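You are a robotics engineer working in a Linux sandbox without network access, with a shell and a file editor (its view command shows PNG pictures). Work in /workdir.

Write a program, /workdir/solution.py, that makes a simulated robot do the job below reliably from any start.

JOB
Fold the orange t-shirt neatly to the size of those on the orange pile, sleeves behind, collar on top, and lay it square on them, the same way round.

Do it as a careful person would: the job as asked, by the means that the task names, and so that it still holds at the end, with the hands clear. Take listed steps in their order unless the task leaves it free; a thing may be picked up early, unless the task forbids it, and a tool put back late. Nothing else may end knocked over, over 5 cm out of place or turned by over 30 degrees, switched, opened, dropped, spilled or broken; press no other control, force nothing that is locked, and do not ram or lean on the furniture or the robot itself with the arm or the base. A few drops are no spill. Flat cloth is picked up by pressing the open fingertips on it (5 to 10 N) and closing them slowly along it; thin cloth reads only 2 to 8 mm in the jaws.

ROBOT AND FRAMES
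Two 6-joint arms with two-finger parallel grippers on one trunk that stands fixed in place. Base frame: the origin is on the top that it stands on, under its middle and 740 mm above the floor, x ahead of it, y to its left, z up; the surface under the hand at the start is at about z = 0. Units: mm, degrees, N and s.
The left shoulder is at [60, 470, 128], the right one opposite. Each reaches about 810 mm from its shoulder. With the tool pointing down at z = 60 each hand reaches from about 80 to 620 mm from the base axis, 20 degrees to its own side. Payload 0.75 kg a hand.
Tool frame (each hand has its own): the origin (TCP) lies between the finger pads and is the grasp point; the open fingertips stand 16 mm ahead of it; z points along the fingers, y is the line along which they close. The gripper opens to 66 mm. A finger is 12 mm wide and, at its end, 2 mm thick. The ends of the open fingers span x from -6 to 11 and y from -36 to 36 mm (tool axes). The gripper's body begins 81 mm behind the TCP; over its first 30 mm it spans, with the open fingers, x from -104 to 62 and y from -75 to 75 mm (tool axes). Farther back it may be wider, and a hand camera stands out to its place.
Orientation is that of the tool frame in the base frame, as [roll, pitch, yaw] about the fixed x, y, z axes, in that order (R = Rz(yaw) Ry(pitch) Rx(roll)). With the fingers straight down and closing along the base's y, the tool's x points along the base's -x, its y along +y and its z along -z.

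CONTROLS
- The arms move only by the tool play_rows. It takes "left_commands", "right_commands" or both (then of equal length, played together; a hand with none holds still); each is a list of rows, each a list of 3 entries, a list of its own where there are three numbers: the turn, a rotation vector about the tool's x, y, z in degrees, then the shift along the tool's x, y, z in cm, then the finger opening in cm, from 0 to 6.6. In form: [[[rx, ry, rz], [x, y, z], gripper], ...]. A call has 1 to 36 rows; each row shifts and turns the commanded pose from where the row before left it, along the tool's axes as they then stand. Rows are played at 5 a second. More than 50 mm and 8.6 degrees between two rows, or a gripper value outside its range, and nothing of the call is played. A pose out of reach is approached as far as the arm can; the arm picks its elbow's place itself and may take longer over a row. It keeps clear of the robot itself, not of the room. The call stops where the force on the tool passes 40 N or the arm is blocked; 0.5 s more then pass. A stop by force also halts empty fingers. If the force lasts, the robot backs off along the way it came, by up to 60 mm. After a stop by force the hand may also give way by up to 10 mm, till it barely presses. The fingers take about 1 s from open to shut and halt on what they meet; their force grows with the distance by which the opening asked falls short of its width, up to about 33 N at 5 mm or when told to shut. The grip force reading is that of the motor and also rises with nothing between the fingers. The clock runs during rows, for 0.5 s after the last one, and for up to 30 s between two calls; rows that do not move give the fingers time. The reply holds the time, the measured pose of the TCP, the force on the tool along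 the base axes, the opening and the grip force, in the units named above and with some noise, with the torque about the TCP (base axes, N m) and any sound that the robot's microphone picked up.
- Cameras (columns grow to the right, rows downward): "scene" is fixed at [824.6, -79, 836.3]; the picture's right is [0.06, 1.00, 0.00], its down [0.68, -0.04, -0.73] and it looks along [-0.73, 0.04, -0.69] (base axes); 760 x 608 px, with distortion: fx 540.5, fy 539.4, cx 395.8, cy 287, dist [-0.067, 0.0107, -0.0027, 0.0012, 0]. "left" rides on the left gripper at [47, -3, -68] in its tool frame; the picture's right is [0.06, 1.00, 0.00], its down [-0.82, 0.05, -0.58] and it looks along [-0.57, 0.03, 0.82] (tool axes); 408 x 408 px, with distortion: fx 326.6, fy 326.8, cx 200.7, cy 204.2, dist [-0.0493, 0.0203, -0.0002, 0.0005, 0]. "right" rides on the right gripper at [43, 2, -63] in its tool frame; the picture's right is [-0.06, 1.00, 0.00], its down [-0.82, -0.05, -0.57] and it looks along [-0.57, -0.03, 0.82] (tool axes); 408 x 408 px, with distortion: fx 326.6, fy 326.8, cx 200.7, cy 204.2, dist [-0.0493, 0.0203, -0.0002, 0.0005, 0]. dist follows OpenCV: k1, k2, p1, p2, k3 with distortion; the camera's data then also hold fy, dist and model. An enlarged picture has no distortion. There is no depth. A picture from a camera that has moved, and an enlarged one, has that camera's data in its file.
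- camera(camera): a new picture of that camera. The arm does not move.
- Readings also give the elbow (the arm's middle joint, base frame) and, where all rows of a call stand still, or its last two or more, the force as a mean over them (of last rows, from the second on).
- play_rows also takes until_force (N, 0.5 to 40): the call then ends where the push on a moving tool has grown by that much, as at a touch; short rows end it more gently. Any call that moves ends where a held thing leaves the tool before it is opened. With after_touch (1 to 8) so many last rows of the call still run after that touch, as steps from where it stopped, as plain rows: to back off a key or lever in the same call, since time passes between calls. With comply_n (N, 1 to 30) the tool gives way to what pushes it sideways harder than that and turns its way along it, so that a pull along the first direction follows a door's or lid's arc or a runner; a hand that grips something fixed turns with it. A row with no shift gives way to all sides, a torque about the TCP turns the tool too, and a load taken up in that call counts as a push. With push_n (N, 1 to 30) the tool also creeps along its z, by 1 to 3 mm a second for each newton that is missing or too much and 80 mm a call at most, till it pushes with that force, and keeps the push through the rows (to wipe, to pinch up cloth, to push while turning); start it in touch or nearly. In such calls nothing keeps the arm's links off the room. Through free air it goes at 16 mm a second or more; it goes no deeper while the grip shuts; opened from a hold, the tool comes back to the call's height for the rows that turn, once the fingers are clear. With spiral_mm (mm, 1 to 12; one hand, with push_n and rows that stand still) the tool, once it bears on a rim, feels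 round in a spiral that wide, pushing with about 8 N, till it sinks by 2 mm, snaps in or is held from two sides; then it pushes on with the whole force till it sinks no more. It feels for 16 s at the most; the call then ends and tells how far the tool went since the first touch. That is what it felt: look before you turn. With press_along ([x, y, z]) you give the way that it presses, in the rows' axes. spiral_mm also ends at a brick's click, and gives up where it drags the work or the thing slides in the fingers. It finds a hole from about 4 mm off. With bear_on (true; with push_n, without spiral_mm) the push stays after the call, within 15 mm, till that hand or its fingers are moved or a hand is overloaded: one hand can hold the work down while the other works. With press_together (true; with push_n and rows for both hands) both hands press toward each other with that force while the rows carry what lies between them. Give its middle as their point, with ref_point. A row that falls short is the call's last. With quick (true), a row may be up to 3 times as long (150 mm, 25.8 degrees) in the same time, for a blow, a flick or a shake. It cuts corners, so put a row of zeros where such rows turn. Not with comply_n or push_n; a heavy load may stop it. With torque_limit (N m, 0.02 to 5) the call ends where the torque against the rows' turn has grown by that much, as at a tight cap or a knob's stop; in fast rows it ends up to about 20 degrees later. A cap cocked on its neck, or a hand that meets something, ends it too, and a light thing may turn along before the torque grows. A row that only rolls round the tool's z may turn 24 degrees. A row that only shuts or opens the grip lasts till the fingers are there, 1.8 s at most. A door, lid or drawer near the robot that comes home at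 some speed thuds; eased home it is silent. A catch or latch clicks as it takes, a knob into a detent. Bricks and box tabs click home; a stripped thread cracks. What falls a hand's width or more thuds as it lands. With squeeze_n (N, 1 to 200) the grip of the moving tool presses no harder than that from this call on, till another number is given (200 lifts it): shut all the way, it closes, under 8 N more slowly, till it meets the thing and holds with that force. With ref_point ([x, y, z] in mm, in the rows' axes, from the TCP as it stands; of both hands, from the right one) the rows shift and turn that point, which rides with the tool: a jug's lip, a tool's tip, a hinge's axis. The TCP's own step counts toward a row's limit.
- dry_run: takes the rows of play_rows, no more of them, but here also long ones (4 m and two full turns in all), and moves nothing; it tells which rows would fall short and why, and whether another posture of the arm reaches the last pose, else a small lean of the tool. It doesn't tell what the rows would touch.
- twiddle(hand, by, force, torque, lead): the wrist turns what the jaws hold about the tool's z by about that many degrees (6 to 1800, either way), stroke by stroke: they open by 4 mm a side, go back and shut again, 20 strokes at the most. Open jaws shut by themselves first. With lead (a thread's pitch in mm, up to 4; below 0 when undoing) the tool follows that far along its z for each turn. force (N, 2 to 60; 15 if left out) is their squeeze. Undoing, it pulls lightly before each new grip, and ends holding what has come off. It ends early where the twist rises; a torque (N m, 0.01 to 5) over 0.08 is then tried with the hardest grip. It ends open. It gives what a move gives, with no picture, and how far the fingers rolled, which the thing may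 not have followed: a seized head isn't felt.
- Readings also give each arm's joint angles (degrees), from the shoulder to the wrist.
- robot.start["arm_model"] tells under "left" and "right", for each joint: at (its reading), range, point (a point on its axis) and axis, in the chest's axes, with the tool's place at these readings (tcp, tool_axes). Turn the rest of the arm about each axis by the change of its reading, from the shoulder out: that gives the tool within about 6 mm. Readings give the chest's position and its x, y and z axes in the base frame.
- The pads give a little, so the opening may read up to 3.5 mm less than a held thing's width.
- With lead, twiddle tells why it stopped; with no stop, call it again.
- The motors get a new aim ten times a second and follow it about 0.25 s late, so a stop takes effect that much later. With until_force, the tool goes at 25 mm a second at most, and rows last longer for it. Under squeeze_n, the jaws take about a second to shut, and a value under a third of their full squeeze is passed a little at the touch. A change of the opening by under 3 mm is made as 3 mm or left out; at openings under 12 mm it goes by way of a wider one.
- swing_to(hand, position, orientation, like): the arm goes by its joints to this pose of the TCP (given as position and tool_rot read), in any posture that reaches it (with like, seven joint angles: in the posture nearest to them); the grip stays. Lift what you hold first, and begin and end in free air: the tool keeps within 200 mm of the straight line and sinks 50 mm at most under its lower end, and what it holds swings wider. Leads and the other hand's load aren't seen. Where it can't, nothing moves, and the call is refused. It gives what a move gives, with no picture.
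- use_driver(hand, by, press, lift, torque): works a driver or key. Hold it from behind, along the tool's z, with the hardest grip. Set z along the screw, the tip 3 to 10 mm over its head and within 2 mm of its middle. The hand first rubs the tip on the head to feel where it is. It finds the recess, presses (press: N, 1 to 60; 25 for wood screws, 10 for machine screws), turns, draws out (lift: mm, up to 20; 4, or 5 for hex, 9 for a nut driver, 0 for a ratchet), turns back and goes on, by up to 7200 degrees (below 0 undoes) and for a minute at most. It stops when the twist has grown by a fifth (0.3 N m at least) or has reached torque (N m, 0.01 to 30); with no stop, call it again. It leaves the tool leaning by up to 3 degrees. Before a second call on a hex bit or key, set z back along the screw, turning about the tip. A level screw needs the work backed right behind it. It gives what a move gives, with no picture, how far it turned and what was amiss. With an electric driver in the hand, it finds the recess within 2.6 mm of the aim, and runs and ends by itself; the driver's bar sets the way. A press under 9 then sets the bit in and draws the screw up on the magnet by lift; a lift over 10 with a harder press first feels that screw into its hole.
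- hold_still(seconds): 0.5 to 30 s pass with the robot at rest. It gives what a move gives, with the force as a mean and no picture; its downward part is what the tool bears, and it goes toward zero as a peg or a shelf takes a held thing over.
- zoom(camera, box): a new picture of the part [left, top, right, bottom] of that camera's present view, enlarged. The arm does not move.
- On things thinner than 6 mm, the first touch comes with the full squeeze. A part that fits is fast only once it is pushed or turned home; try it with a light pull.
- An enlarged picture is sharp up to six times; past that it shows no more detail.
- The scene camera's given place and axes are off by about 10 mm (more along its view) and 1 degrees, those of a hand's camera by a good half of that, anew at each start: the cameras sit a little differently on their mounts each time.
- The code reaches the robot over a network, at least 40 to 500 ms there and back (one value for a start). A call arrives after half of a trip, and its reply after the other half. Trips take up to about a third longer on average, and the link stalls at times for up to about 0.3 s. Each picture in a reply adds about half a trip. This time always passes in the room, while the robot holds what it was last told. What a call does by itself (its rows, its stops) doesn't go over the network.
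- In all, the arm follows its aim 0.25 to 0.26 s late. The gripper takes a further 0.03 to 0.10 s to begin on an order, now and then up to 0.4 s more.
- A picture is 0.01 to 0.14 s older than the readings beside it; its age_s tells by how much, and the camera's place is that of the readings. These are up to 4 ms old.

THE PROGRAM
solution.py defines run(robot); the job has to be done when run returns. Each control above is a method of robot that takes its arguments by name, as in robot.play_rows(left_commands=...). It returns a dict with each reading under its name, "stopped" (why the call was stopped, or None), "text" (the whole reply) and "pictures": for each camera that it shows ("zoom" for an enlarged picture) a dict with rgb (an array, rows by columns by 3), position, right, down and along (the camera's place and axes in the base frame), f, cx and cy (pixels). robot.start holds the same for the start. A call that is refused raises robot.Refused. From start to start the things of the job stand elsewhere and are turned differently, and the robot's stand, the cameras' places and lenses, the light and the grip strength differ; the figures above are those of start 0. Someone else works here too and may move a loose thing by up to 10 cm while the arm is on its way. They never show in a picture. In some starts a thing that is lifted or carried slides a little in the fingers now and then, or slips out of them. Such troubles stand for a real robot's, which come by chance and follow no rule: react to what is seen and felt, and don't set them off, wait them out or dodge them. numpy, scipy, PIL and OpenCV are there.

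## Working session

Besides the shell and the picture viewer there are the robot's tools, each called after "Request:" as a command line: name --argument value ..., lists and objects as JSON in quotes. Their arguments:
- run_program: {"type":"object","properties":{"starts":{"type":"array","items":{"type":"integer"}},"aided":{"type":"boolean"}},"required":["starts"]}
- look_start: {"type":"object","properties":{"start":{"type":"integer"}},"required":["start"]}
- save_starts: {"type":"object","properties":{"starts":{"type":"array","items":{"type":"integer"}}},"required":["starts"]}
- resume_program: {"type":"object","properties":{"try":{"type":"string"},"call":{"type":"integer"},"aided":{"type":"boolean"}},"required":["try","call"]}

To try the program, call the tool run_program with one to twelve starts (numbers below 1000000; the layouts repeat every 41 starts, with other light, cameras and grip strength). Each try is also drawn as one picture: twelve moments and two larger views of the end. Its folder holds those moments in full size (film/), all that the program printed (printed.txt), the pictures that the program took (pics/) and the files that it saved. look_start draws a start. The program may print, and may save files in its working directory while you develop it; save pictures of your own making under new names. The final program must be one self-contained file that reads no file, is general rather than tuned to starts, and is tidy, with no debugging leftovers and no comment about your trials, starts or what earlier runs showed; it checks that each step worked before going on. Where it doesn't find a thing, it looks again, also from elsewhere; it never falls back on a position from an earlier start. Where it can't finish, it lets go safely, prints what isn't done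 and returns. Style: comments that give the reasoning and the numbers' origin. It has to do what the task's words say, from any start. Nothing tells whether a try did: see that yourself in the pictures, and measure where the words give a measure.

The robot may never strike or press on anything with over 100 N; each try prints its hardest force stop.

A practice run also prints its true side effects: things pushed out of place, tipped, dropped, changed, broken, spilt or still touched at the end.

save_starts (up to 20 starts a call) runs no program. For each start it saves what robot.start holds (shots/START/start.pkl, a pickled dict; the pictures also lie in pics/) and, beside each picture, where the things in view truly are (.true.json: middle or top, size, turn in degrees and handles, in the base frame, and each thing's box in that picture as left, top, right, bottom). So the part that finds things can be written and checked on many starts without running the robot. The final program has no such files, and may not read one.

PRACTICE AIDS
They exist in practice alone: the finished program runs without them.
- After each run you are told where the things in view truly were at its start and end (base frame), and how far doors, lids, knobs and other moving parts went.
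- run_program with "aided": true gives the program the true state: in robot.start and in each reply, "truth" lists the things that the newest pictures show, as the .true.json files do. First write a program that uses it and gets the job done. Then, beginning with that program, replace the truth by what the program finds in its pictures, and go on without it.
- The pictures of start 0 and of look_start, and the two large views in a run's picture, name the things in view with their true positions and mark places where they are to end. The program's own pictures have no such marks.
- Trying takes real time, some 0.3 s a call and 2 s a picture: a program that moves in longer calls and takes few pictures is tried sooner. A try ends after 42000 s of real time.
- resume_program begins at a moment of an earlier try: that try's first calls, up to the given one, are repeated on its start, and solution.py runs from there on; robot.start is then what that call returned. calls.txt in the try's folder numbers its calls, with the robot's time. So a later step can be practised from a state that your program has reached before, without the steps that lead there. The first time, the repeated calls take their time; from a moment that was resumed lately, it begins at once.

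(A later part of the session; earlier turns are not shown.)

```bash
cd /workdir/dev; cat c.py y.py p.py s.py
```

```text
# ---------------------------------------------------------------------------
# Calibration: the joint readings are off by some degrees, the cameras sit loosely on their mounts
# ---------------------------------------------------------------------------

CAMERAS = HANDS + ('scene',)
# How large the errors are likely to be: joint offsets and turn on the mount in degrees,
# shift on the mount in mm (most along the view).
ERROR_SIZES = {'left': np.array([1.5, 0.5, 0.5, 3, 1.5, 2.5, 0.4, 0.4, 0.4, 3, 3, 8]),
               'scene': np.array([0, 0, 0, 0, 0, 0, 0.7, 0.7, 0.7, 6, 6, 14])}
ERROR_SIZES['right'] = ERROR_SIZES['left']
FEATURE_Z, FEATURE_CELL = 35.0, 0.8  # about the height of the heap and the pile


def cloth_features(view, centre):
    """Spots of the cloth's mottle and creases round centre: rough place, ray (camera axes), look."""
    points = lifted(plane_grid((-170, 170), (-170, 170), FEATURE_CELL) + centre, FEATURE_Z)
    # Seen as from above, the same spot looks alike from any side.
    image = view.sample(view.rgb, points)
    cloth = cv2.morphologyEx(is_orange(image).astype(np.uint8), cv2.MORPH_CLOSE, np.ones((41, 41)))
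    cloth &= cv2.erode(view.sample(view.unhidden(), points), np.ones((21, 21)))
    if cloth.sum() < 5000:
        return None
    grey = cv2.cvtColor(image, cv2.COLOR_RGB2GRAY)
    sift = cv2.SIFT_create(contrastThreshold=0.008)
    spots = list({spot.pt: spot for spot in sift.detect(grey, cloth) if spot.size > 3.5}.values())
    if len(spots) < 8:
        return None
    for spot in spots:
        spot.angle = 0
    spots, looks = sift.compute(grey, spots)
    places = lifted(points[0, 0, :2] + FEATURE_CELL * np.array([spot.pt[::-1] for spot in spots]), FEATURE_Z)
    return places, unit(places - view.position) @ view.axes, np.sqrt(looks / looks.sum(1, keepdims=True))


def matched_rays(views, centres):
    """Pairs of rays to the same spot: the two views' numbers and the two rays."""
    pairs = []
    for centre in centres:
        features = [(i, found) for i, view in enumerate(views) if (found := cloth_features(view, centre))]
        for n, (i, (places_i, rays_i, looks_i)) in enumerate(features):
            for j, (places_j, rays_j, looks_j) in features[:n]:
                unlike = 2 - 2 * looks_i @ looks_j.T
                unlike[distance(places_i[:, None], places_j) > 80] = 9
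                best, ranked = unlike.argmin(1), np.sort(unlike, 1)
                sure = np.nonzero((ranked[:, 0] < np.minimum(0.55 * ranked[:, 1], 0.25))
                                  & (unlike.argmin(0)[best] == np.arange(len(best))))[0]
                if len(sure) >= 6:
                    pairs += [(i, j, rays_i[k], rays_j[best[k]]) for k in sure[::1 + len(sure) // 50]]
    return [np.array(column) for column in zip(*pairs)]


def ray_gaps(poses, first, second, rays_first, rays_second):
    """By how many mm each pair of rays misses, and where it comes closest."""
    positions, axes = (np.array(part) for part in zip(*poses))
    a = np.einsum('nij,nj->ni', axes[first], rays_first)
    b = np.einsum('nij,nj->ni', axes[second], rays_second)
    across, base = np.cross(a, b), positions[second] - positions[first]
    sine = np.linalg.norm(across, axis=1) + 1e-6
    along = (np.cross(base, b) * across).sum(1) / sine**2
    return (base * across).sum(1) / sine, positions[first] + along[:, None] * a


def fit_errors(views, pairs):
    """The cameras' errors that make the rays meet, and the gaps that remain."""
    def unpack(sizes):
        return {camera: ERROR_SIZES[camera] * part for camera, part in zip(CAMERAS, sizes.reshape(3, 12))}

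    def gaps(sizes):
        errors = unpack(sizes)
        return ray_gaps([view.corrected(errors[view.camera]) for view in views], *pairs)[0]

    def misfit(sizes, tolerance):
        # False matches must not pull, so large gaps count less and less.
        gap = gaps(sizes) / tolerance
        return np.r_[0.5 * tolerance * np.sign(gap) * np.sqrt(np.log1p(gap**2)), sizes]

    sizes = np.zeros(36)
    for tolerance in (10, 3, 1):
        sizes = least_squares(misfit, sizes, args=(tolerance,), max_nfev=12).x
    return unpack(sizes), np.abs(gaps(sizes))


# ---------------------------------------------------------------------------
# Looking
# ---------------------------------------------------------------------------

class Outlooks:
    """Many postures in which a hand's camera looks down at the table."""

    def __init__(self, hand, arms, picture):
        tcp, axes = arms.read_pose(hand)
        view = View(picture, hand, {})
        mount, mount_axes = (view.position - tcp) @ axes, axes.T @ view.axes
        x, y, z, bearing, slant, roll = np.random.default_rng(0).uniform(
            (40, -200, 270, 0, 0, 0), (680, 480, 600, 360, 42, 360), (24000, 6)).T
        places = np.c_[x, SIDE[hand] * y, z]
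        camera_axes = turn(2, bearing) @ turn(1, 180 - slant) @ turn(2, roll)
        tool = camera_axes @ mount_axes.T
        q = inverse(hand, places - tool @ mount, tool)
        good = np.nonzero((q[:, 2] > 34) & (q[:, 4] > 22) & (np.abs(q[:, 3]) < 85) & (np.abs(q[:, 5]) < 150))[0]
        good = good[allowed(hand, q[good]) & (fingertip(hand, q[good])[:, 2] > 180)]
        self.joints, self.places, self.axes = q[good], places[good], camera_axes[good]

    def quality(self, points):
        """How well each posture shows each point: 0 where hidden, up to 1 from straight above."""
        rays = points - self.places[:, None]
        x, y, depth = np.moveaxis(rays @ self.axes, -1, 0)
        x, y = x / np.maximum(depth, 1), y / np.maximum(depth, 1)
        # The picture spans 0.62 focal lengths to each side; the rest is left for the pose's errors.
        shown = (np.maximum(np.abs(x), np.abs(y)) < 0.56) & ~behind_fingers(1.15 * x, y + 0.04)
        return shown * (-unit(rays)[..., 2])**2


class Eyes:
    def __init__(self, robot, arms):
        self.robot, self.arms = robot, arms
        self.errors = {camera: np.zeros(12) for camera in CAMERAS}
        self.outlooks = {hand: Outlooks(hand, arms, robot.start['pictures'][hand]) for hand in HANDS}

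    def take(self, camera):
        readings = {hand: self.arms.read_joints(hand) for hand in HANDS}
        return View(self.robot.camera(camera=camera)['pictures'][camera], camera, readings).correct(self.errors)

    def take_from(self, hand, q):
        """A picture from this posture, or None if the arm cannot get there."""
        if self.arms.route(hand, q) is None:
            self.arms.go_park(other(hand))
        if not self.arms.travel(hand, q):
            return None
        # The picture is up to 0.14 s older than the camera's place, so the arm has to be at rest.
        self.arms.play([({hand: q}, None, ROW_MM)])
        return self.take(hand)

    def ranked_outlooks(self, points):
        """(score, hand, posture), best first; a short way there counts a little."""
        points = points[::1 + len(points) // 120]
        found = []
        for hand in sorted(set(HANDS) - self.arms.holding):
            outlooks = self.outlooks[hand]
            shown = outlooks.quality(points).mean(1)
            scores = shown * (1 - np.abs(outlooks.joints - self.arms.aim(hand)).max(1) / 1500)
            found += [(scores[i], hand, outlooks.joints[i]) for i in np.argsort(-scores)[:6] if shown[i] > 0]
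        return sorted(found, key=lambda entry: -entry[0])

    def view_of(self, points):
        """A new picture that shows as much of these points as one picture can, or None."""
        for _, hand, q in self.ranked_outlooks(points):
            if view := self.take_from(hand, q):
                return view
        return None

    def fill(self, table, wanted, most):
        """Adds views to the map until the cells that wanted(table) asks for are seen well."""
        for _ in range(most):
            missing = grown(wanted(table) & ~table.well_seen, -4)
            if area(missing) < 200:
                break
            view = self.view_of(lifted(GRID[missing], table.z))
            if view is None:
                break
            table.add(view)
            if area(missing & table.well_seen) < 0.1 * area(missing):
                break
        return table

    def varied_views(self, hand, centres, count, seed):
        """Views of the cloth from postures as unlike each other as can be, which tells the errors apart."""
        outlooks = self.outlooks[hand]
        ring = np.array([70 * toward(angle) for angle in range(0, 360, 45)])
        shown = [(outlooks.quality(lifted(centre + ring, FEATURE_Z)) > 0.45).all(1)
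                 & (distance(outlooks.places, lifted(centre, FEATURE_Z)) < 520) for centre in centres]
        candidates = outlooks.joints[np.any(shown, 0)]
        if not len(candidates):
            return []
        scaled = candidates / (candidates.std(0) + 5)
        chosen = [seed % len(candidates)]
        while len(chosen) < count:
            chosen.append(int(np.argmax(distance(scaled[:, None], scaled[chosen]).min(1))))
        views = []
        while chosen:
            nearest = min(chosen, key=lambda i: np.abs(candidates[i] - self.arms.aim(hand)).max())
            chosen.remove(nearest)
            views.append(self.take_from(hand, candidates[nearest]))
        self.arms.go_park(hand)
        return [view for view in views if view]


def other(hand):
    return HANDS[hand == 'left']


# ---------------------------------------------------------------------------
# The pile
# ---------------------------------------------------------------------------

SMALLEST_GARMENT = 12000.0  # mm^2 of table that even a tight heap covers


def pieces(mask, neck=0):
    """The mask's garments, largest first, holes filled and parted where thinner than twice neck."""
    mask = ndimage.binary_fill_holes(mask)
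    cores, count = ndimage.label(grown(mask, -neck) if neck else mask)
    nearest = ndimage.distance_transform_edt(cores == 0, return_distances=False, return_indices=True)
    owner = cores[tuple(nearest)] * mask
    found = []
    for number in np.nonzero(np.bincount(owner.ravel())[1:] * CELL**2 > SMALLEST_GARMENT)[0] + 1:
        found.append(largest(owner == number))
    return sorted(found, key=area, reverse=True)


def middle_of(mask):
    return GRID[mask].mean(0).astype(float)


def largest(mask):
    parts, _ = ndimage.label(mask)
    return parts == 1 + np.argmax(np.bincount(parts.ravel(), minlength=2)[1:])


def print_marks(table, mask):
    """The light and the dark part of the print on a garment."""
    inner = grown(mask, -6) & table.known & ~table.orange
    red, blue = table.colour[..., 0], table.colour[..., 2]
    cloth_red = np.median(red[mask & table.orange])
    return [largest(grown(grown(inner & part, -2), 2)) for part in (blue > 0.7 * cloth_red, red < 0.7 * cloth_red)]


def print_place(table, mask):
    """The print's middle and its direction, from the light part to the dark one, or None."""
    light, dark = print_marks(table, mask)
    if area(light) < 400 or area(dark) < 100:
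        return None
    return (middle_of(light) + middle_of(dark)) / 2, unit(middle_of(dark) - middle_of(light))


class Stack:
    """A folded shirt or a pile of them: a box with its collar toward up."""

    def __init__(self, centre, up, width, length, top):
        self.centre, self.up, self.width, self.length, self.top = centre, up, width, length, top

    @classmethod
    def around(cls, mask, up, top):
        """The box round a mask, squared to its long sides, which run roughly along up."""
        points = outline(mask)
        for _ in range(2):
            along, across = ((points - middle_of(mask)) @ np.array([up, left_of(up)]).T).T
            middle = np.abs(along) < 0.33 * np.ptp(along)
            slopes = [np.polyfit(along[middle & side], across[middle & side], 1)[0] for side in (across > 0, across < 0)]
            up = unit(up + np.mean(slopes) * left_of(up))
        axes = np.array([up, left_of(up)])
        local = points @ axes.T
        low, high = np.percentile(local, [1, 99], axis=0)
        sides = local[np.abs(local[:, 0] - (low + high)[0] / 2) < 0.38 * (high - low)[0], 1]
        low[1], high[1] = (np.median(sides[beyond]) for beyond in (sides < sides.mean(), sides > sides.mean()))
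        return cls((low + high) / 2 @ axes, up, (high - low)[1], (high - low)[0], top)

    def point(self, local):
        return self.centre + local @ np.array([self.up, left_of(self.up)])

    def local(self, points):
        return (points - self.centre) @ np.array([self.up, left_of(self.up)]).T

    def corners(self, margin=0.0):
        reach = np.array([self.up * (self.length / 2 + margin), left_of(self.up) * (self.width / 2 + margin)])
        return self.centre + np.array([[1, 1], [1, -1], [-1, -1], [-1, 1]]) @ reach

    def box(self, margin):
        return np.vstack([lifted(self.corners(margin), z) for z in (0.0, self.top)])


def hull_of(points):
    return polygon_mask(cv2.convexHull(np.float32(points))[:, 0])


def squareness(mask):
    return area(mask) / np.prod(cv2.minAreaRect(outline(mask).astype(np.float32))[1])


def printed_stack(table, mask):
    """The folded shirt that mask shows, or None. The print's dark part lies nearer to the collar."""
    found = print_place(table, mask)
    return Stack.around(mask, found[1], table.z) if found and squareness(mask) > 0.8 else None


def find_pile(table, within=True):
    """The pile and the other garments on a map."""
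    garments = sorted(pieces(table.orange & within, neck=35), key=squareness, reverse=True)
    for number, mask in enumerate(garments):
        if pile := printed_stack(table, mask):
            return pile, garments[:number] + garments[number + 1:]
    return None, garments


# ---------------------------------------------------------------------------
# How the shirt lies
# ---------------------------------------------------------------------------

# Half of the flat shirt's outline, measured on a map: x from the hem to the collar, y across.
HEM, ARMPIT, CUFF_LOW, CUFF_TOP, SHOULDER_SEAM, NECK_SIDE, NECK = HALF_OUTLINE = np.array(
    [[0, 157], [252, 159], [248, 200], [332, 246], [390, 140], [432, 53], [418, 0]], float)
PATTERN = np.vstack([HALF_OUTLINE, HALF_OUTLINE[-2::-1] * (1, -1)])
PATTERN_DISTANCE = signed_distance(polygon_mask(PATTERN))
PATTERN_MIDDLE = middle_of(PATTERN_DISTANCE < 0)


def mirrored(point, side):
    return point * np.array([1, side])


class Lie:
    """The pattern on the table; what would lie beyond a straight fold is turned over it."""

    def __init__(self, x, y, angle, fold_angle=0.0, fold_at=5000.0):
        self.origin, self.angle = np.array([x, y]), angle
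        self.up = toward(angle)
        self.axes = np.array([self.up, left_of(self.up)])
        self.normal, self.fold_at = toward(fold_angle), fold_at
        self.match = 0.0

    def on_pattern(self, points):
        return (points - self.origin) @ self.axes.T + PATTERN_MIDDLE

    def unfolded(self, pattern_points):
        return (pattern_points - PATTERN_MIDDLE) @ self.axes + self.origin

    def beyond(self, points):
        return (points - self.origin) @ self.normal - self.fold_at

    def turned_over(self, points):
        return points - 2 * self.beyond(points)[..., None] * self.normal

    def on_table(self, pattern_points):
        points = self.unfolded(pattern_points)
        return np.where(self.beyond(points)[..., None] > 0, self.turned_over(points), points)

    def layer_distances(self, points):
        return [map_value(PATTERN_DISTANCE, self.on_pattern(at)) for at in (points, self.turned_over(points))]

    def outline_distance(self, points):
        return np.maximum(np.minimum(*self.layer_distances(points)), self.beyond(points))

    def is_free(self, pattern_point):
        """Whether this corner has no other layer over or under it, or lies at the fold's end."""
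        point = self.on_table(pattern_point[None])
        return max(self.layer_distances(point))[0] > 12 or abs(self.beyond(point)[0]) < 35


def fit_lie(mask, guesses):
    """The Lie that matches the mask best, refined from each of the guesses of its numbers."""
    near = grown(mask, 70)[::4, ::4]
    points, seen = GRID[::4, ::4][near].astype(float), signed_distance(mask)[::4, ::4][near]
    lies = []
    for numbers in guesses:
        for band in (25, 8):
            numbers = least_squares(lambda n: np.tanh(Lie(*n).outline_distance(points) / band) - np.tanh(seen / band),
                                    numbers, x_scale='jac', max_nfev=12, diff_step=None).x
        lie = Lie(*numbers)
        covered = lie.outline_distance(points) < 0
        lie.match = (covered & (seen < 0)).sum() / (covered | (seen < 0)).sum()
        lies.append(lie)
    return max(lies, key=lambda lie: lie.match)


def flat_lie(mask):
    return fit_lie(mask, [[*middle_of(mask), angle] for angle in range(0, 360, 45)])


class Folds:
    """The shapes of the pattern folded once in every way, to compare a mask with."""

    def __init__(self):
        # Points behind a fold that runs along the y axis, with the shape's middle at y = 0.
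        self.points = plane_grid((-495, 0), (-330, 331), 10).reshape(-1, 2).astype(float)
        self.numbers, shapes = [], []
        for angle in range(0, 360, 6):
            reach = ((PATTERN - PATTERN_MIDDLE) @ toward(-angle)).max()
            for depth in np.arange(0, reach + 12, 12):
                covered = Lie(-depth, 0, angle, 0, depth).outline_distance(self.points) < 0
                shift = -self.points[covered, 1].mean()
                self.numbers.append((depth, shift, angle))
                shapes.append(Lie(-depth, shift, angle, 0, depth).outline_distance(self.points) < 0)
        self.shapes = np.array(shapes, np.float32)

    def lie(self, mask):
        """A fold shows as a long edge of the mask's hull."""
        hull = cv2.approxPolyDP(cv2.convexHull(outline(mask).astype(np.float32)), 14, True)[:, 0].astype(float)
        edges = sorted(zip(hull, np.roll(hull, -1, 0)), key=lambda edge: -distance(*edge))[:4]
        middle, guesses = middle_of(mask), []
        for a, b in edges:
            normal = left_of(unit(b - a))
            normal *= np.sign((a - middle) @ normal)
            axes = np.array([normal, left_of(normal)])
            foot = middle + normal * np.percentile((outline(mask) - middle) @ normal, 90)
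            seen = (map_value(mask, foot + self.points @ axes) > 0.5).astype(np.float32)
            common = self.shapes @ seen
            matches = common / (self.shapes.sum(1) + seen.sum() - common)
            for n in np.argsort(-matches)[:2]:
                depth, shift, angle = self.numbers[n]
                guesses.append((matches[n], [*(foot + np.array([-depth, shift]) @ axes),
                                             angle + heading(normal), heading(normal), depth]))
        return fit_lie(mask, [numbers for _, numbers in sorted(guesses, key=lambda guess: -guess[0])[:4]])
```

```bash
cd /workdir/dev; cat a.py g.py f.py
```

```text
# ---------------------------------------------------------------------------
# Taking hold of cloth and carrying it
# ---------------------------------------------------------------------------

HOVER_Z = 85.0     # fingertips clear a heap
AIM_Z = 28.0       # here the lag of the soft joints is read and made up for
PRESS_Z = -3.0     # the cloth is met at 3 mm and the arm gives about 1 mm a newton: 5 to 10 N
PRESS_SLIDE = 5.0  # under that push the soft joints let the fingertips slide this far outward
EMPTY = 1.0        # shut jaws read 0, and 2 to 8 mm with cloth


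def solve_path(hand, way, skew, flips, held):
    """(strain, flip, postures) that take hold at the way's first row and go through the others, or None.
    The jaws are alike both ways round; flip -1 is the way round opposite to the rows' heading."""
    best = None
    for flip in flips:
        path, strains = [], []
        for *point, yaw, lean, tilt in [[*way[0, :2], way[0, 2] + HOVER_Z, *way[0, 3:]], *way]:
            wish = (yaw + skew + 90 * (1 - flip), flip * lean, flip * tilt)
            q = posture(hand, np.array(point), wish[0], len(path) < 2 and not held, *wish[1:])
            if q is None or (path and np.abs(q - path[-1]).max() > 110):
                break
            path.append(q)
            strains.append(1 - forward(hand, q)[3][:, 2] @ tool_axes(*wish)[:, 2])
        else:
            path = np.array(path)
            strain = 3 * strains[1] + strains[-1] + np.mean(strains) + np.abs(path[:, 5]).max() / 1500
            passed = np.vstack([between(a, b, 4) for a, b in zip(path, path[1:])])
            if allowed(hand, passed, leeway=5).all() and (best is None or strain < best[0]):
                best = (strain, flip, path)
    return best


class Carry:
    """One grip with one or both hands, and the way that the fingertips go from there."""

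    def __init__(self, ways, opening=44.0, pace=ROW_MM, skews=(0, 25, -25), flips=(1, -1), held=False):
        """ways: for each hand rows of x, y, z, the heading of the ridge in its jaws, lean and tilt.
        skews: by how much the ridge may be turned where the arm could not reach otherwise.
        held: the hand has the cloth already, so its fingertips need not meet the table level."""
        self.ways = {hand: np.pad(way, ((0, 0), (0, 6 - way.shape[1]))) for hand, way in ways.items()}
        self.opening, self.pace = opening, pace
        self.footprint, self.by_hem = None, False  # where the cloth will lie; whether the hem's corners are held
        self.paths, self.flips, self.strain = {}, {}, 0.0
        for hand, way in self.ways.items():
            best = (np.inf, None, None)
            for skew in skews:
                if best[0] > 0.6 and (solved := solve_path(hand, way, skew, flips, held)):
                    best = min(best, (solved[0] + abs(skew) / 100, *solved[1:]), key=lambda entry: entry[0])
            strain, self.flips[hand], self.paths[hand] = best
            self.strain += strain
            if not self.possible:
                return
        if len(ways) == 2 and not apart(self.paths['left'], self.paths['right']).all():
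            self.strain = np.inf

    @property
    def possible(self):
        return np.isfinite(self.strain)


def easiest(carries):
    return min((carry for carry in carries if carry and carry.possible), key=lambda carry: carry.strain, default=None)


def first_possible(costs, build, tries=40):
    """The cheapest candidate that the arms can carry out."""
    for number in np.argsort(costs)[:tries]:
        if np.isfinite(costs[number]) and (carry := build(number)) and carry.possible:
            carry.strain += costs[number] / 30
            return carry
    return None


def pinch_strain(hand, points, yaws):
    """For many points at once: by how much the hand must lean to pinch there; inf where it cannot."""
    leans = np.arange(-45.0, 46, 15)
    strain = np.full(len(points), np.inf)
    for flip in (0, 180):
        axes = tool_axes(np.asarray(yaws, float)[..., None] + flip, leans)
        q = inverse(hand, lifted(points, 0.0)[:, None] - axes @ FINGERTIP, axes)
        good = allowed(hand, q) & (q[..., 2] > 36)
        strain = np.minimum(strain, np.where(good, 3 - 3 * np.cos(np.radians(leans)), np.inf).min(1))
    return strain


def shifted(hand, q, shift):
    """The posture with the hand shifted, but not turned."""
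    _, _, tcp, axes = forward(hand, q)
    return inverse(hand, tcp + shift, axes)


def smooth(corners, spacing=70.0):
    """Rows along a polyline, no more than spacing mm and 45 degrees of heading apart."""
    corners = np.array(corners, float)
    rows = [corners[0]]
    for a, b in zip(corners, corners[1:]):
        count = max(1, distance(a[:3], b[:3]) / spacing, np.abs(a - b)[3:4].sum() / 45)
        rows += list(between(a, b, int(np.ceil(count))))
    return np.array(rows)


def hover(arms, carry):
    hands = list(carry.paths)
    for hand in HANDS:
        if hand not in hands:
            arms.go_park(hand)
    for order in (hands, hands[::-1]):
        if all(arms.travel(hand, carry.paths[hand][0], carry.opening) for hand in order):
            return
        for hand in HANDS:
            arms.go_park(hand)
    raise Blocked('no way to the cloth')


def shut(arms, postures):
    arms.play([(postures, 0.0, ROW_MM)])
    arms.holding = set(postures)
    if min(arms.width(hand) for hand in postures) < EMPTY:
        raise Blocked('the fingers caught no cloth')


def pinch(arms, carry):
    hover(arms, carry)
    down = {hand: path[1] for hand, path in carry.paths.items()}
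    over = {hand: shifted(hand, q, [0, 0, AIM_Z]) for hand, q in down.items()}
    arms.play([(over, None, 30)])
    pressed = {}
    for hand, q in down.items():
        lag = np.clip(fingertip(hand, over[hand]) - arms.tip(hand), -10, 10)
        inward = unit(SHOULDER[hand][:2] - arms.tip(hand)[:2])
        pressed[hand] = shifted(hand, q, lag + [*PRESS_SLIDE * inward, PRESS_Z])
    arms.play([(pressed, None, 14)])
    shut(arms, pressed)
    log('pinched', [(h, arms.tip(h), fingertip(h, down[h]), arms.width(h)) for h in down])  #D


def follow(arms, carry, first=2, last=None):
    count = len(next(iter(carry.paths.values())))
    steps = [({hand: path[i] for hand, path in carry.paths.items()}, None, carry.pace)
             for i in range(first, count if last is None else last)]
    if steps:
        arms.play(steps)
    if min(arms.width(hand) for hand in carry.paths) < EMPTY:
        raise Blocked('the cloth slipped out')


def let_go(arms, hands, opening=24.0):
    """Opens a little, so as not to shove the cloth, and backs away along the fingers and upward."""
    here = {hand: arms.aim(hand) for hand in hands}
    above = {}
    for hand in hands:
        back = unit([0, 0, 1] - forward(hand, here[hand])[3][:, 2])
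        raised = [shifted(hand, here[hand], rise * way) for rise in (80, 55, 30) for way in (back, np.eye(3)[2])]
        above[hand] = next((q for q in raised if allowed(hand, q)), here[hand])
    arms.holding = set()
    arms.play([(here, opening, ROW_MM)])
    arms.play([(above, None, 25)])


def release(arms, hands, opening):
    """Lets go; cloth that a stopped move has left hanging is lowered first."""
    for hand in sorted(arms.holding):
        tip, lowered = arms.tip(hand), None
        if tip[2] > 130 and arms.width(hand) > EMPTY:
            lowered = posture(hand, np.r_[tip[:2], 100.0], heading(-forward(hand, arms.aim(hand))[3][:, 0]))
        if lowered is not None and len(arms.route(hand, lowered, floor=60.0) or ()) == 1:
            with suppress(Blocked):
                arms.play([({hand: lowered}, None, 30)])
    with suppress(Blocked):
        let_go(arms, hands, opening)


# ---------------------------------------------------------------------------
# Where there is room
# ---------------------------------------------------------------------------

class Room:
    """The free part of the table."""

    def __init__(self, pile, far_edge):
        x, y = GRID[..., 0], GRID[..., 1]
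        FREE_Y[:] = np.percentile(np.r_[FREE_Y, pile.corners(margin=10)[:, 1]], [0, 100])
        self.pile = pile
        self.to_pile = signed_distance(polygon_mask(pile.corners()))
        self.to_robot = np.minimum(np.hypot(x, y) - POLE_FOOT_RADIUS,
                                   np.hypot(x - SHOULDER['left'][0], np.abs(y) - SHOULDER['left'][1]) - ARM_FOOT_RADIUS)
        self.to_things = np.minimum(self.to_pile - 8, self.to_robot)
        self.to_edge = np.minimum.reduce([far_edge - x, x + 70, y - FREE_Y[0], FREE_Y[1] - y])
        self.clearance = np.minimum(self.to_things, self.to_edge)

    def crowding(self, points, margin=25.0):
        """How much points (..., n, 2) lack of their margin to anything."""
        return (np.maximum(margin - map_value(self.clearance, points), 0)**2).mean(-1)**0.5


def placings(step=30.0, angle_step=15.0):
    """A grid of places and headings on the table: the places, the headings and their unit vectors."""
    x, y, angle = (part.ravel() for part in np.meshgrid(
        np.arange(30.0, 620, step), np.arange(-420.0, 421, step), np.arange(0.0, 360, angle_step)))
    return np.c_[x, y], angle, toward(angle).T


def placed(shape, places, directions):
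    """A shape (n, 2) at each of the places, its x along each of the directions."""
    return places[:, None] + shape[:, :1] * directions[:, None] + shape[:, 1:] * left_of(directions.T).T[:, None]


def stretch(hand, points, easy=570.0):
    """How far points lie beyond where the hand reaches with its fingers about down."""
    far = distance(points, SHOULDER[hand][:2])
    return np.maximum(far - easy, 0) + np.maximum(230 - far, 0)


# ---------------------------------------------------------------------------
# Spreading the shirt
# ---------------------------------------------------------------------------

HANG_Z = 535.0   # the shirt's longest line, from a hem corner to the far sleeve, hangs free
LAY_Z = 12.0
HEM_GRIP = np.array([17.0, 140.0])  # where on the pattern a hem corner is pinched
CUFF_GRIP = np.array([322.0, 225.0])
PRINT = np.array([268.0, 0.0])
HEM_DROP = 420.0                    # from there to the collar


def nearest_alike(yaw, wanted):
    """The jaws are alike both ways round: yaw or its opposite, whichever is nearer to wanted."""
    return wanted + wrap(2 * (yaw - wanted)) / 2


def tip_near(mask, point, size=40.0):
    """Where to pinch the cloth's tip at point, and the heading in which the tip points."""
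    cells = GRID[mask].astype(float)
    grip = cells[distance(cells, point) < size].mean(0)
    return grip, heading(grip - cells[distance(cells, point) < 2 * size].mean(0))


def corner_near(mask, point, outward):
    """The mask's point near this one that stands out most in the given direction."""
    points = outline(mask)
    away = distance(points, point)
    points = points[away < away.min() + 45]
    return points[np.argmax(points @ outward)]


def farthest_pair(mask):
    points = outline(mask)[::3]
    spans = distance(points[:, None], points)
    return points[list(np.unravel_index(spans.argmax(), spans.shape))]


def plan_line(room, grip, yaw, surface=0.0):
    """One hand hangs the shirt up by grip and lays it down in a line, so that its lowest corner trails."""
    places, angles, directions = placings()
    line = placed(np.array([[x, y] for x in np.linspace(-260, 290, 10) for y in (-70, 0, 70)]), places, directions)
    tails, ends = places - 260 * directions, places + 260 * directions
    shared = 2 * room.crowding(line) + 0.02 * distance(tails, grip) + 0.5 * np.maximum(np.abs(ends[:, 1]) - 430, 0)
    options = []
    for hand in HANDS:
        turned = yaw + np.array([0.0, 30, -30, 60, -60, 90])
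        strains = pinch_strain(hand, np.tile(grip, (6, 1)), turned) + np.abs(turned - yaw) / 100
        if np.isinf(strains.min()):
            continue
        # The run-up may come in at an angle, where the arm would not reach straight behind the line.
        bends = np.array([0.0, -35, 35, -70, 70])
        run_ups = tails - 150 * np.moveaxis(toward(angles + bends[:, None]), 0, -1)
        reaches = distance(run_ups, SHOULDER[hand][:2])
        run_up_costs = (0.05 * np.abs(bends)[:, None] + 0.3 * np.maximum(reaches - 620, 0) + 1000 * (reaches > 670)
                        + 0.2 * np.maximum(70 - map_value(room.to_things, run_ups), 0)
                        + 0.6 * np.maximum(150 - distance(run_ups, 0), 0))
        starts = run_ups[run_up_costs.argmin(0), np.arange(len(angles))]
        costs = (shared + run_up_costs.min(0) + 0.3 * stretch(hand, ends)
                 + 0.3 * stretch(other(hand), tails + 70 * directions))

        def build(n):
            # Up high the arm reaches farthest with the hand in line with it.
            first, top, last = (heading(point - SHOULDER[hand][:2]) for point in (grip, starts[n], ends[n]))
            first, last = nearest_alike(turned[strains.argmin()], first), nearest_alike(angles[n], last)
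            carry = Carry({hand: smooth([
                [*grip, surface, first], [*grip, surface + 110, first], [*(grip + starts[n]) / 2, 400, top],
                [*starts[n], HANG_Z, top], [*tails[n], HANG_Z - 40, top],
                [*(tails[n] + 130 * directions[n]), HANG_Z - 120, top],
                [*(ends[n] - 30 * directions[n]), 45, last], [*ends[n], LAY_Z, last]], 120)}, skews=(0,))
            carry.footprint = line[n]
            return carry
        options.append(first_possible(costs, build))
    return easiest(options)


class Lays:
    """Ways in which both hands lift the shirt by two grips, stretch it and lay it down, trailing."""

    def __init__(self, grips, span, drop, sides=(1, -1)):
        """The cloth hangs down by drop. The hands lead toward the given sides of the line
        from the first grip to the second (1: its left)."""
        self.grips, self.span, self.drop, self.sides = grips, span, drop, sides

    def best(self, costs, ends, angles, run=None, tries=25):
        """The best of the lays that end at ends, leading along angles, after a run of that length."""
        directions = toward(angles).T
        starts = ends - (run or self.drop + 50) * directions
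        options = []
        for first_hand in HANDS:
            # Lines are headings from the right hand to the left one; past 115 degrees off y the arms would cross.
            line_now = 90 + wrap(heading(SIDE[first_hand] * (self.grips[0] - self.grips[1])) - 90)
            for side in self.sides if abs(line_now - 90) < 115 else ():
                lines = 90 + wrap(angles + 90 * side * SIDE[first_hand] - 90)
                halves = self.span / 2 * toward(lines).T
                effort = 0.03 * np.abs(lines - line_now) + 0.05 * np.abs(lines - 90) + sum(
                    0.3 * stretch(hand, at + SIDE[hand] * halves, easy)
                    for hand in HANDS for at, easy in ((starts, 620), (ends, 570)))
                carry = first_possible(np.where(np.abs(lines - 90) < 110, costs + effort, np.inf),
                                       lambda n: self._carry(line_now, lines[n], starts[n], ends[n]), tries)
                if carry:
                    carry.side = side
                    carry.released = [carry.ways[hand][-1, :2] for hand in (first_hand, other(first_hand))]
                    options.append(carry)
        return easiest(options)

    def _carry(self, line_now, line, start, end):
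        middle, apart_now, high = np.mean(self.grips, 0), distance(*self.grips), self.drop + 10
        direction = unit(end - start)
        # A shallow touch-down makes the cloth trail instead of piling up.
        poses = smooth([[*middle, 0, line_now, apart_now], [*middle, 90, line_now, apart_now],
                        [*(middle + start) / 2, 0.75 * high, (line_now + line) / 2, self.span],
                        [*start, high, line, self.span], [*(start + 0.28 * (end - start)), high - 70, line, self.span],
                        [*(end - 30 * direction), 40, line, self.span], [*end, LAY_Z, line, self.span]], 80)
        offsets = poses[:, 4:] / 2 * np.c_[toward(poses[:, 3]).T, np.zeros(len(poses))]
        carry = Carry({hand: np.c_[poses[:, :3] + SIDE[hand] * offsets, poses[:, 3]] for hand in HANDS})
        carry.direction = direction
        carry.footprint = placed(np.array([[x, y * max(200, self.span / 2)] for x in (20, 20 - self.drop)
                                           for y in (-1, 1)]), end[None], direction[None])[0]
        return carry

    def anywhere(self, room):
        places, angles, directions = placings()
        shape = np.array([[x, y] for x in np.linspace(-0.5, 0.5, 7) * self.drop for y in np.linspace(-245, 245, 7)])
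        starts = places - (self.drop / 2 + 70) * directions
        costs = 2 * room.crowding(placed(shape, places, directions)) + 0.5 * np.maximum(110 - distance(starts, 0), 0)
        return self.best(costs, places + (self.drop / 2 - 20) * directions, angles)

    def onto(self, places):
        """The lay by the hem's corners that leaves the shirt at the best of these (cost, Lie)."""
        costs, lies = zip(*places)
        return self.best(np.array(costs), np.array([lie.unfolded(HEM_GRIP * (1, 0)) for lie in lies]),
                         np.array([lie.angle + 180 for lie in lies]))

    def crosswise(self, room):
        """A short lay that leaves the grips along x, so that the hands can change corners."""
        ends, angles, directions = placings(20.0)
        across = np.abs(directions[:, 0]) < 0.3
        ends, angles, directions = ends[across], angles[across], directions[across]
        shape = np.array([[x, y] for x in (20, -80, -180, -280) for y in np.linspace(-160, 160, 5)])
        costs = 2 * room.crowding(placed(shape, ends, directions))
        for hand in HANDS:
            for side in (1, -1):
                corners = ends + side * self.span / 2 * left_of(directions.T).T
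                costs += 10 * np.minimum.reduce([pinch_strain(hand, corners, angles + 90 + skew) for skew in (0, 25, -25)])
        return self.best(costs, ends, angles, run=260.0)


def front_up(lie, print_at):
    """1 if the shirt's front is up before the fold, -1 if its back is, 0 if that cannot be told."""
    spot = lie.on_table(PRINT[None])
    turned = -1 if lie.beyond(lie.unfolded(PRINT)) > 0 else 1
    if abs(lie.beyond(spot)[0]) < 40:
        return 0
    if print_at is not None:
        return turned if distance(print_at, spot[0]) < 70 else 0
    return -turned if max(lie.layer_distances(spot))[0] > 20 else 0


def corner_grip(lie, mask, corner, grip):
    """Where to pinch a corner of the pattern: grip, moved as far as the mask shows the corner to be off."""
    at, inside = lie.on_table(np.array([corner, grip]))
    return corner_near(mask, at, unit(at - inside)) + inside - at


def flaws(lie, mask):
    """By how many mm the shirt's outline departs from the flat pattern's; a tucked sleeve does not count."""
    edge = [[x, y] for x in np.linspace(10, 230, 6) for y in (-HEM[1], HEM[1])] + [[0, y] for y in (-120, -60, 0, 60, 120)]
    edge += [mirrored(point, side) for point in (NECK_SIDE, NECK, (NECK_SIDE + SHOULDER_SEAM) / 2) for side in (1, -1)]
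    return max(map_value(signed_distance(mask), lie.unfolded(np.array(edge))).max(),
               lie.outline_distance(outline(mask)).max() - 15)


# ---------------------------------------------------------------------------
# Folding
# ---------------------------------------------------------------------------

SLEEVE_X, HEM_X = 305.0, 25.0  # where along the pattern the sides are pinched
# The side folds taper toward the hem. That gives the flaps there enough cloth to stay down,
# and makes up for the width that the cross fold squeezes out of them.
HEM_TAPER = 20.0
SIDE_LOOP, CROSS_LOOP = 9.0, 14.0  # cloth that the round of a fold takes up
SHOULDER_Y = 68.0                  # the cross fold's grips hold both the shoulder and the sleeve's flap


def edge_at(mask, start, direction):
    """How far from start the mask ends along direction."""
    steps = np.arange(0.0, 320)
    return steps[map_value(mask, start + steps[:, None] * direction) > 0.5].max(initial=0)


def tracked(lie, mask, open_sides):
    """The pattern's place from the parts of the outline that no fold has changed."""
    points = outline(mask)
    numbers = [*lie.origin, lie.angle]
    for tolerance in (10, 5, 3):
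        x, y = Lie(*numbers).on_pattern(points).T
        use = ((x > 370) & (np.abs(y) < 72)) | ((x < 40) & (np.abs(y) < 50))
        for side in open_sides:
            use |= (x < 225) & (side * y > 0)
        if use.sum() < 30:
            break
        numbers = least_squares(lambda n: Lie(*n).outline_distance(points[use]), numbers,
                                loss='cauchy', f_scale=tolerance, x_scale=(1, 1, 0.3)).x
    return Lie(*numbers)


def fold_way(edge, goal, inward, bite, opening, land, last_tilt):
    """The way that turns the cloth's edge over from edge to goal. The inner finger bites this far
    in from the edge and the outer one stands on the table, so little cloth is gathered."""
    start, end = edge + bite * inward, goal - bite * inward
    free = distance(start, end) / 2 + 5
    # The arc is high, so that the flap hangs and does not shove the shirt. The fingers end
    # pointing back at the fold, as the cloth runs.
    rows = [[*(start - opening / 2 * inward), 0, 0]] + [
        [*(start + part * (end - start)), z, swing * last_tilt]
        for part, z, swing in ((0, 0.35 * free + 8, 0), (0.2, 0.75 * free + 10, 0), (0.5, 0.9 * free + 12, 0.3),
                               (0.8, 0.65 * free + 12, 0.7), (1.04, 0.2 * free + land, 1), (1, land, 1))]
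    return np.array([[x, y, z, heading(inward) - 90, 0, tilt] for x, y, z, tilt in rows])


def plan_side_fold(lie, edge, x, side, cloth, line):
    """Folds the side over along line; cloth is how much of it lies between the shirt's middle and edge."""
    goal = lie.unfolded(np.array([x, side * (2 * line + SIDE_LOOP - cloth)]))
    way = fold_way(edge, goal, -side * left_of(lie.up), 25.0, 36.0, 14.0, -50.0)
    return easiest(Carry({hand: way}, opening=36.0, pace=22.0) for hand in HANDS)


def cross_fold_x(length):
    """Where on the pattern to fold across, for the collar's half to come out this long."""
    return NECK_SIDE[0] - length - CROSS_LOOP


def plan_cross_fold(lie, edges, length):
    """Both hands turn the shoulders at edges over onto the hem."""
    fold = cross_fold_x(length)
    ways = []
    for edge, opposite in zip(edges, edges[::-1]):
        x, y = lie.on_pattern(edge)
        way = fold_way(edge, lie.unfolded(np.array([2 * fold + CROSS_LOOP - x, y])), -lie.up, 38.0, 44.0, 22.0, -40.0)
        # The hands are wider than the grips are apart, so their fingers lean toward each other.
        way[:, 4] = np.sign(toward(way[0, 3]) @ (opposite - edge))
        ways.append(way)
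    for lean in (30, 40, 50):
        leaning = [way * [1, 1, 1, 1, lean, 1] for way in ways]
        if carry := easiest(Carry(dict(zip(hands, leaning)), pace=30.0) for hands in (HANDS, HANDS[::-1])):
            return carry
    return None


def side_lines(pile):
    """(x, half width) of the side folds on the pattern."""
    return (HEM_X, pile.width / 2 + 4 - HEM_TAPER), (SLEEVE_X, pile.width / 2 + 4)


def folded_at(lie, pile):
    """Where the folded shirt will lie."""
    middle = cross_fold_x(pile.length) - pile.length / 2
    return Stack(lie.unfolded(np.array([middle, 0.0])), -lie.up, pile.width, pile.length, 0.0)
```

```bash
cd /workdir/dev; cat z.py
```

```text
# ---------------------------------------------------------------------------
# Onto the pile
# ---------------------------------------------------------------------------
# Often only one arm reaches the pile, and hung from one hand a folded shirt falls apart. So a
# finger slides under its edge, the jaws hold all layers, and the hand tows it low onto the pile.

SCOOP_TILT, SCOOP_OPENING = -55.0, 60.0  # any flatter, and the finger rail would meet the table
SCOOP_RUN, SCOOP_DEPTH = 24.0, 32.0      # the lower finger glides from this far outside to this far under
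SCOOP_BITE = 26.0                        # the edge ends up this far behind the fingertips
# From the lower fingertip to the middle between both, forward and up.
SCOOP_AHEAD, SCOOP_RISE = (SCOOP_OPENING / 2 + 1) * toward(-SCOOP_TILT)
TOW_TILT = -48.0
# Towed, the shirt follows like a trailer: it points from its centre of weight to the grip and
# turns about a pivot this far behind the grip. The fold's end is the heavier one.
TOW_BAR, HEAVY_SHIFT = 165.0, 20.0
LEADS = np.arange(90.0, 271, 22.5)  # angles from the collar to the grip; at the collar's end the layers are loose
SECOND_TOW = 25.0                   # what a tow costs by itself, in the measure of the other costs


def weight_centre(stack):
    return stack.centre - HEAVY_SHIFT * stack.up


def rim_along(stack, lead):
    """How far the stack's outline is from its centre of weight at this angle from its collar."""
    along, across = toward(lead)
    return min((stack.length / 2 + np.sign(along) * HEAVY_SHIFT) / max(abs(along), 1e-6),
               stack.width / 2 / max(abs(across), 1e-6))


class Hitch:
    """A grip on a folded shirt, given in the shirt's own axes, and the angle at which the shirt trails it."""

    def __init__(self, grip, lead):
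        self.grip, self.lead = grip, lead

    @classmethod
    def at(cls, stack, lead):
        return cls((rim_along(stack, lead) - SCOOP_BITE) * toward(lead) - [HEAVY_SHIFT, 0], lead)

    def state(self, stack):
        """The pivot's x and y and the heading of the tow."""
        angle = heading(stack.up) + self.lead
        return np.r_[stack.point(self.grip) - TOW_BAR * toward(angle), angle]

    def points(self, states, local):
        """Where points of the shirt lie at these states."""
        flat = states.reshape(-1, 3)
        found = placed(local - self.grip, grips_at(flat), toward(flat[:, 2] - self.lead).T)
        return found.reshape(states.shape[:-1] + local.shape)


def grips_at(states):
    return states[..., :2] + TOW_BAR * np.moveaxis(toward(states[..., 2]), 0, -1)


def tow_courses(start, end):
    """Ways from one state to another, each as six states: pull, turn on the spot, pull, turn, pull.
    The first way only pulls once while it turns, and so may miss the end."""
    angle = start[2]
    swing = wrap(end[2] - angle)
    ahead = toward(angle + swing / 2)
    pull = max((end - start)[:2] @ ahead, 0)
    courses = [np.linspace(start, start + [*pull * ahead, swing], 6)]
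    for first in (0, 120):
        for last in (0, 50, 130, 240, 330):
            a, b = start[:2] + first * toward(angle), end[:2] - last * toward(end[2])
            swing = wrap(heading(b - a) - angle)
            for middle in (angle + swing, angle + swing - 360 * np.sign(swing))[:1 + int(abs(swing) > 110)]:
                final = middle + wrap(end[2] - middle)
                courses.append([start, [*a, angle], [*a, middle], [*b, middle], [*b, final], [*end[:2], final]])
    return np.array(courses)


def tow_options(room, stack, goal, hitches):
    """Courses that tow the shirt from stack to goal: (hitch, course) and, for each hand, their costs."""
    rim = plane_grid((-1, 1.1), (-1, 1.1), 0.5).reshape(-1, 2)
    rim = rim[np.abs(rim).max(1) == 1] * (stack.length / 2, stack.width / 2)
    options, costs = [], {hand: [] for hand in HANDS}
    for hitch in hitches:
        end = hitch.state(goal)
        courses = tow_courses(hitch.state(stack), end)
        states = np.concatenate([courses[:, :1]] + [np.linspace(courses[:, i], courses[:, i + 1], 5, axis=1)[:, 1:]
                                                    for i in range(5)], 1)
        turns, pulls = np.abs(np.diff(states[..., 2])), distance(states[:, 1:, :2], states[:, :-1, :2])
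        points = hitch.points(states, rim)
        # An edge leads more evenly than a corner.
        cost = (0.04 * turns.sum(1) + 0.005 * pulls.sum(1) + 1.2 * distance(courses[:, -1, :2], end[:2])
                + 0.1 * abs(wrap(4 * hitch.lead) / 4))
        # The pile itself may stand close to the robot or the table's edge; the way need be no freer than that.
        for clearance in (room.to_robot, room.to_edge + 30):
            nearest = map_value(clearance, points).min(2)
            cost += np.maximum(np.minimum(nearest[:, [0, -1]].min(1), 12) - nearest.min(1), 0)
        # Swung against the pile's side, the shirt would buckle; and it should climb in one straight pull.
        gaps = map_value(room.to_pile, points)
        astride = (gaps.min(2) < 8) & (gaps.max(2) > 40)
        cost += 0.4 * (turns * (astride[:, 1:] | astride[:, :-1])).sum(1)
        grips = grips_at(states)
        wrists = grips + (grips - states[..., :2]) * HAND * np.sin(np.radians(-TOW_TILT)) / TOW_BAR
        for hand in HANDS:
            spans = distance(wrists, SHOULDER[hand][:2])
            costs[hand].append(cost + 0.3 * stretch(hand, grips, 650).max(1) + 1000 * (spans[:, 0] > 600)
                               + 0.1 * np.maximum(np.maximum(spans - 590, 130 - spans), 0).max(1)
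                               + 0.3 * np.maximum(90 - distance(wrists, 0), 0).max(1))
        options += [(hitch, course) for course in courses]
    return options, {hand: np.concatenate(parts) for hand, parts in costs.items()}


def tow_states(course):
    """States along a course, about 40 mm of the grip's way apart."""
    states = [course[0]]
    for a, b in zip(course, course[1:]):
        length = distance(a[:2], b[:2]) + TOW_BAR * np.radians(abs(a[2] - b[2]))
        states += list(between(a, b, int(np.ceil(length / 42)))) if length > 1 else []
    return np.array(states)


def tow_rows(room, states):
    """The hand's way for these states: low, and just high enough near the pile."""
    grips, top = grips_at(states), room.pile.top
    gaps = map_value(room.to_pile, grips)
    to_end = np.cumsum(np.r_[0, distance(grips[1:], grips[:-1])[::-1]])[::-1]
    # The finger rail runs 110 mm ahead of the grip and must clear the pile. At the pile's edge
    # the grip is higher yet, so that the shirt's drooping corners pass over it.
    rail_gaps = map_value(room.to_pile, grips + 110 * toward(states[:, 2]).T)
    z = np.maximum(np.interp(gaps, [30, 110, 160], [top + 62, top + 30, 36]),
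                   np.interp(rail_gaps, [80, 140], [top + 22, 36]))
    z = np.minimum(z, top + 30 + 0.45 * to_end)
    return np.array([[*grip, height, angle - 90, 0, TOW_TILT] for grip, height, angle in zip(grips, z, states[:, 2])])


def plan_tow(room, stack, goal, mask=None, most=50.0):
    """The scoop and tow that bring the folded shirt from stack to goal, or None. mask shows its true edge."""
    options, costs = tow_options(room, stack, goal, [Hitch.at(stack, lead) for lead in LEADS])
    carries = []
    for hand in HANDS:
        unreachable = set()

        def build(n):
            hitch, course = options[n]
            if hitch in unreachable:
                return None
            out, centre = toward(course[0, 2]), weight_centre(stack)
            edge = centre + out * (rim_along(stack, hitch.lead) if mask is None else edge_at(mask, centre, out))
            floor = room.pile.top if map_value(room.to_pile, [edge - SCOOP_DEPTH * out])[0] < 0 else 0.0
            glide = np.array([[*(edge + (step - SCOOP_AHEAD) * out), floor + SCOOP_RISE, course[0, 2] - 90, 0, SCOOP_TILT]
                              for step in (SCOOP_RUN, -SCOOP_DEPTH)])
            # The finger rail is nearly as low as the lower finger and needs room behind it.
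            behind = map_value(room.to_robot if floor else room.to_things, edge + np.outer([SCOOP_RUN, 70, 125], out))
            flips = [flip for flip in (1, -1) if can_glide(hand, glide, flip)]
            if behind.min() < 20 or not flips:
                unreachable.add(hitch)
                return None
            states = tow_states(course)
            carry = Carry({hand: np.vstack([glide, tow_rows(room, states)[1:]])}, SCOOP_OPENING, 22.0, (0,), flips)
            carry.hitch, carry.states, carry.floor, carry.goal = hitch, states, floor, goal
            return carry
        carries.append(first_possible(np.where(costs[hand] < most, costs[hand], np.inf), build, 24))
    return easiest(carries)


def can_glide(hand, glide, flip):
    """Whether the hand can keep the scoop's tilt from the first of these rows to the second."""
    wish = (glide[0, 3] + 90 * (1 - flip), 0.0, flip * SCOOP_TILT)
    q = posture(hand, glide[0, :3], wish[0], True, *wish[1:])
    return (q is not None and forward(hand, q)[3][:, 2] @ tool_axes(*wish)[:, 2] > 0.9
            and allowed(hand, shifted(hand, q, glide[1, :3] - glide[0, :3])))


def plan_tow_on(room, carry, stack, hitch):
    """The rest of a tow, planned anew for the hand that holds the shirt at stack."""
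    (hand, flip), = carry.flips.items()
    options, costs = tow_options(room, stack, carry.goal, [hitch])

    def build(n):
        states = tow_states(options[n][1])
        rest = Carry({hand: tow_rows(room, states)}, pace=carry.pace, skews=(0,), flips=(flip,), held=True)
        rest.hitch, rest.states, rest.goal = hitch, states, carry.goal
        return rest
    return first_possible(costs[hand] % 1000, build, 4)


def stopovers(room, size):
    """Places on the table from which one tow reaches the pile, as (cost, Stack), best first."""
    places, _, ups = placings(60.0, 30.0)
    stacks = [Stack(place, up, size.width, size.length, 0.0) for place, up in zip(places, ups)]
    stacks = [stack for stack in stacks if map_value(room.clearance, stack.corners(margin=25)).min() > 0
              and map_value(room.clearance, [stack.centre])[0] > 125 and distance(stack.centre, room.pile.centre) < 450
              and abs(wrap(heading(stack.up) - heading(room.pile.up))) < 80]
    tows = [(plan_tow(room, stack, room.pile, most=25.0), stack) for stack in stacks]
    return sorted(((30 * tow.strain, stack) for tow, stack in tows if tow), key=lambda entry: entry[0])[:16]


def plan_transfer(room, stack, stops, mask=None):
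    """The next tow toward the pile: right onto it, or to one of the stops. Its strain is that of all tows."""
    best = plan_tow(room, stack, room.pile, mask)
    if best and 30 * best.strain < SECOND_TOW + 20:
        return best
    hitches = [Hitch.at(stack, lead) for lead in LEADS]
    guesses = [cost + min(part.min() for part in tow_options(room, stack, stop, hitches)[1].values()) for cost, stop in stops]
    for n in np.argsort(guesses)[:6]:
        cost, stop = stops[n]
        if carry := plan_tow(room, stack, stop, mask):
            carry.strain += (cost + SECOND_TOW) / 30
            return easiest([best, carry])
    return best


def scoop(arms, carry):
    """Slides the lower finger under the shirt's edge and shuts the jaws on all its layers."""
    (hand, path), = carry.paths.items()
    start, end = carry.ways[hand][:2, :3]
    hover(arms, carry)
    arms.play([({hand: shifted(hand, path[1], [0, 0, 22])}, None, 30)])
    lag = np.clip(start + [0, 0, 22] - arms.tip(hand), -10, 10)
    if not carry.floor:
        arms.play([({hand: shifted(hand, path[1], lag - [0, 0, 2])}, None, 10)])
        arms.table_felt[hand] = arms.tip(hand)[2] - start[2]
    # Pushed along the table the finger would jam. So it only touches down to feel the height, and
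    # then glides 2 mm above that in short steps, each corrected by what the last one missed.
    rise = np.array([0, 0, arms.table_felt[hand] + 2])
    lag = np.array([0, 0, 2.0])
    for wanted in np.linspace(start, end, 6) + rise:
        q = shifted(hand, path[1], wanted + lag - start)
        arms.play([({hand: q}, None, 8)])
        log('glide', wanted - arms.tip(hand))  #D
        lag += np.array([0.5, 0.5, 0.8]) * np.clip(wanted - arms.tip(hand), -8, 8)
    shut(arms, {hand: q})


# ---------------------------------------------------------------------------
# Where to lay the shirt flat
# ---------------------------------------------------------------------------

def folding_strain(room, lie, stops):
    """How hard it is to fold a shirt that lies flat like this and to bring it to the pile; inf if it cannot be done."""
    pile = room.pile
    shoulders = [lie.unfolded(np.array([425.0, side * SHOULDER_Y])) for side in (1, -1)]
    plans = [lambda: plan_cross_fold(lie, shoulders, pile.length)]
    for side in (1, -1):
        for (x, line), cloth in zip(side_lines(pile), (HEM[1], 205.0)):
            plans.append(partial(plan_side_fold, lie, lie.unfolded(np.array([x, side * cloth])), x, side, cloth, line))
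    plans.append(lambda: plan_transfer(room, folded_at(lie, pile), stops))
    strain = 0.0
    for plan in plans:
        carry = plan()
        if carry is None:
            return np.inf
        strain += carry.strain
    return strain


def flat_places(room, stops):
    """Places where the flat shirt can be folded and towed from, as (cost, Lie), best first."""
    places, angles, ups = placings(20.0, 10.0)

    def at(points):
        return placed(np.array(points, float) - PATTERN_MIDDLE, places, ups)

    body = plane_grid((0, 401), (-156, 157), 26).reshape(-1, 2)
    sleeves = [mirrored(point, side) for point in (CUFF_LOW, CUFF_TOP) for side in (1, -1)]
    collar_end = 2 * cross_fold_x(room.pile.length) + CROSS_LOOP - NECK_SIDE[0]
    # A sleeve or the collar's tips may hang over the table's edge; the collar must not sweep the robot when it is laid.
    costs = (np.maximum(15 - map_value(room.clearance, at(body)).min(1), 0)
             + 0.2 * np.maximum(15 - map_value(room.clearance, at([NECK_SIDE, NECK_SIDE * (1, -1)])).min(1), 0)
             + 0.3 * np.maximum(-map_value(room.clearance, at(sleeves)).min(1), 0)
             + np.maximum(15 - map_value(room.to_things, at([[collar_end, y] for y in range(-90, 91, 30)])).min(1), 0)
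             + 0.3 * np.maximum(40 - map_value(room.to_robot, at([[470, y] for y in range(-200, 201, 25)])).min(1), 0))
    for hand in HANDS:
        side = SIDE[hand] * np.where(ups[:, :1] > 0, 1, -1)
        for x, y, easy in ((405, SHOULDER_Y, 580), (collar_end + 40, SHOULDER_Y, 580), (*HEM_GRIP, 570), (480, HEM_GRIP[1], 660)):
            point = np.where(side > 0, *np.swapaxes(at([[x, y], [x, -y]]), 0, 1))
            costs += 0.1 * stretch(hand, point, easy)
    found = []
    # Hem near and hem far are both wanted: which of them puts the front down depends on how the shirt is picked up.
    for half in (ups[:, 0] > 0, ups[:, 0] <= 0):
        ranked = np.nonzero(half)[0][np.argsort(costs[half])]
        # Of candidates that are much alike, only the best is planned through.
        _, firsts = np.unique(np.c_[places[ranked] // 40, angles[ranked] // 10], axis=0, return_index=True)
        good = []
        for n in ranked[np.sort(firsts)[:40]]:
            if len(good) >= 10:
                break
            lie = Lie(*places[n], angles[n])
            if np.isfinite(strain := folding_strain(room, lie, stops)):
                good.append((costs[n] + 12 * strain, lie))
        found += good
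    return sorted(found, key=lambda entry: entry[0])
```

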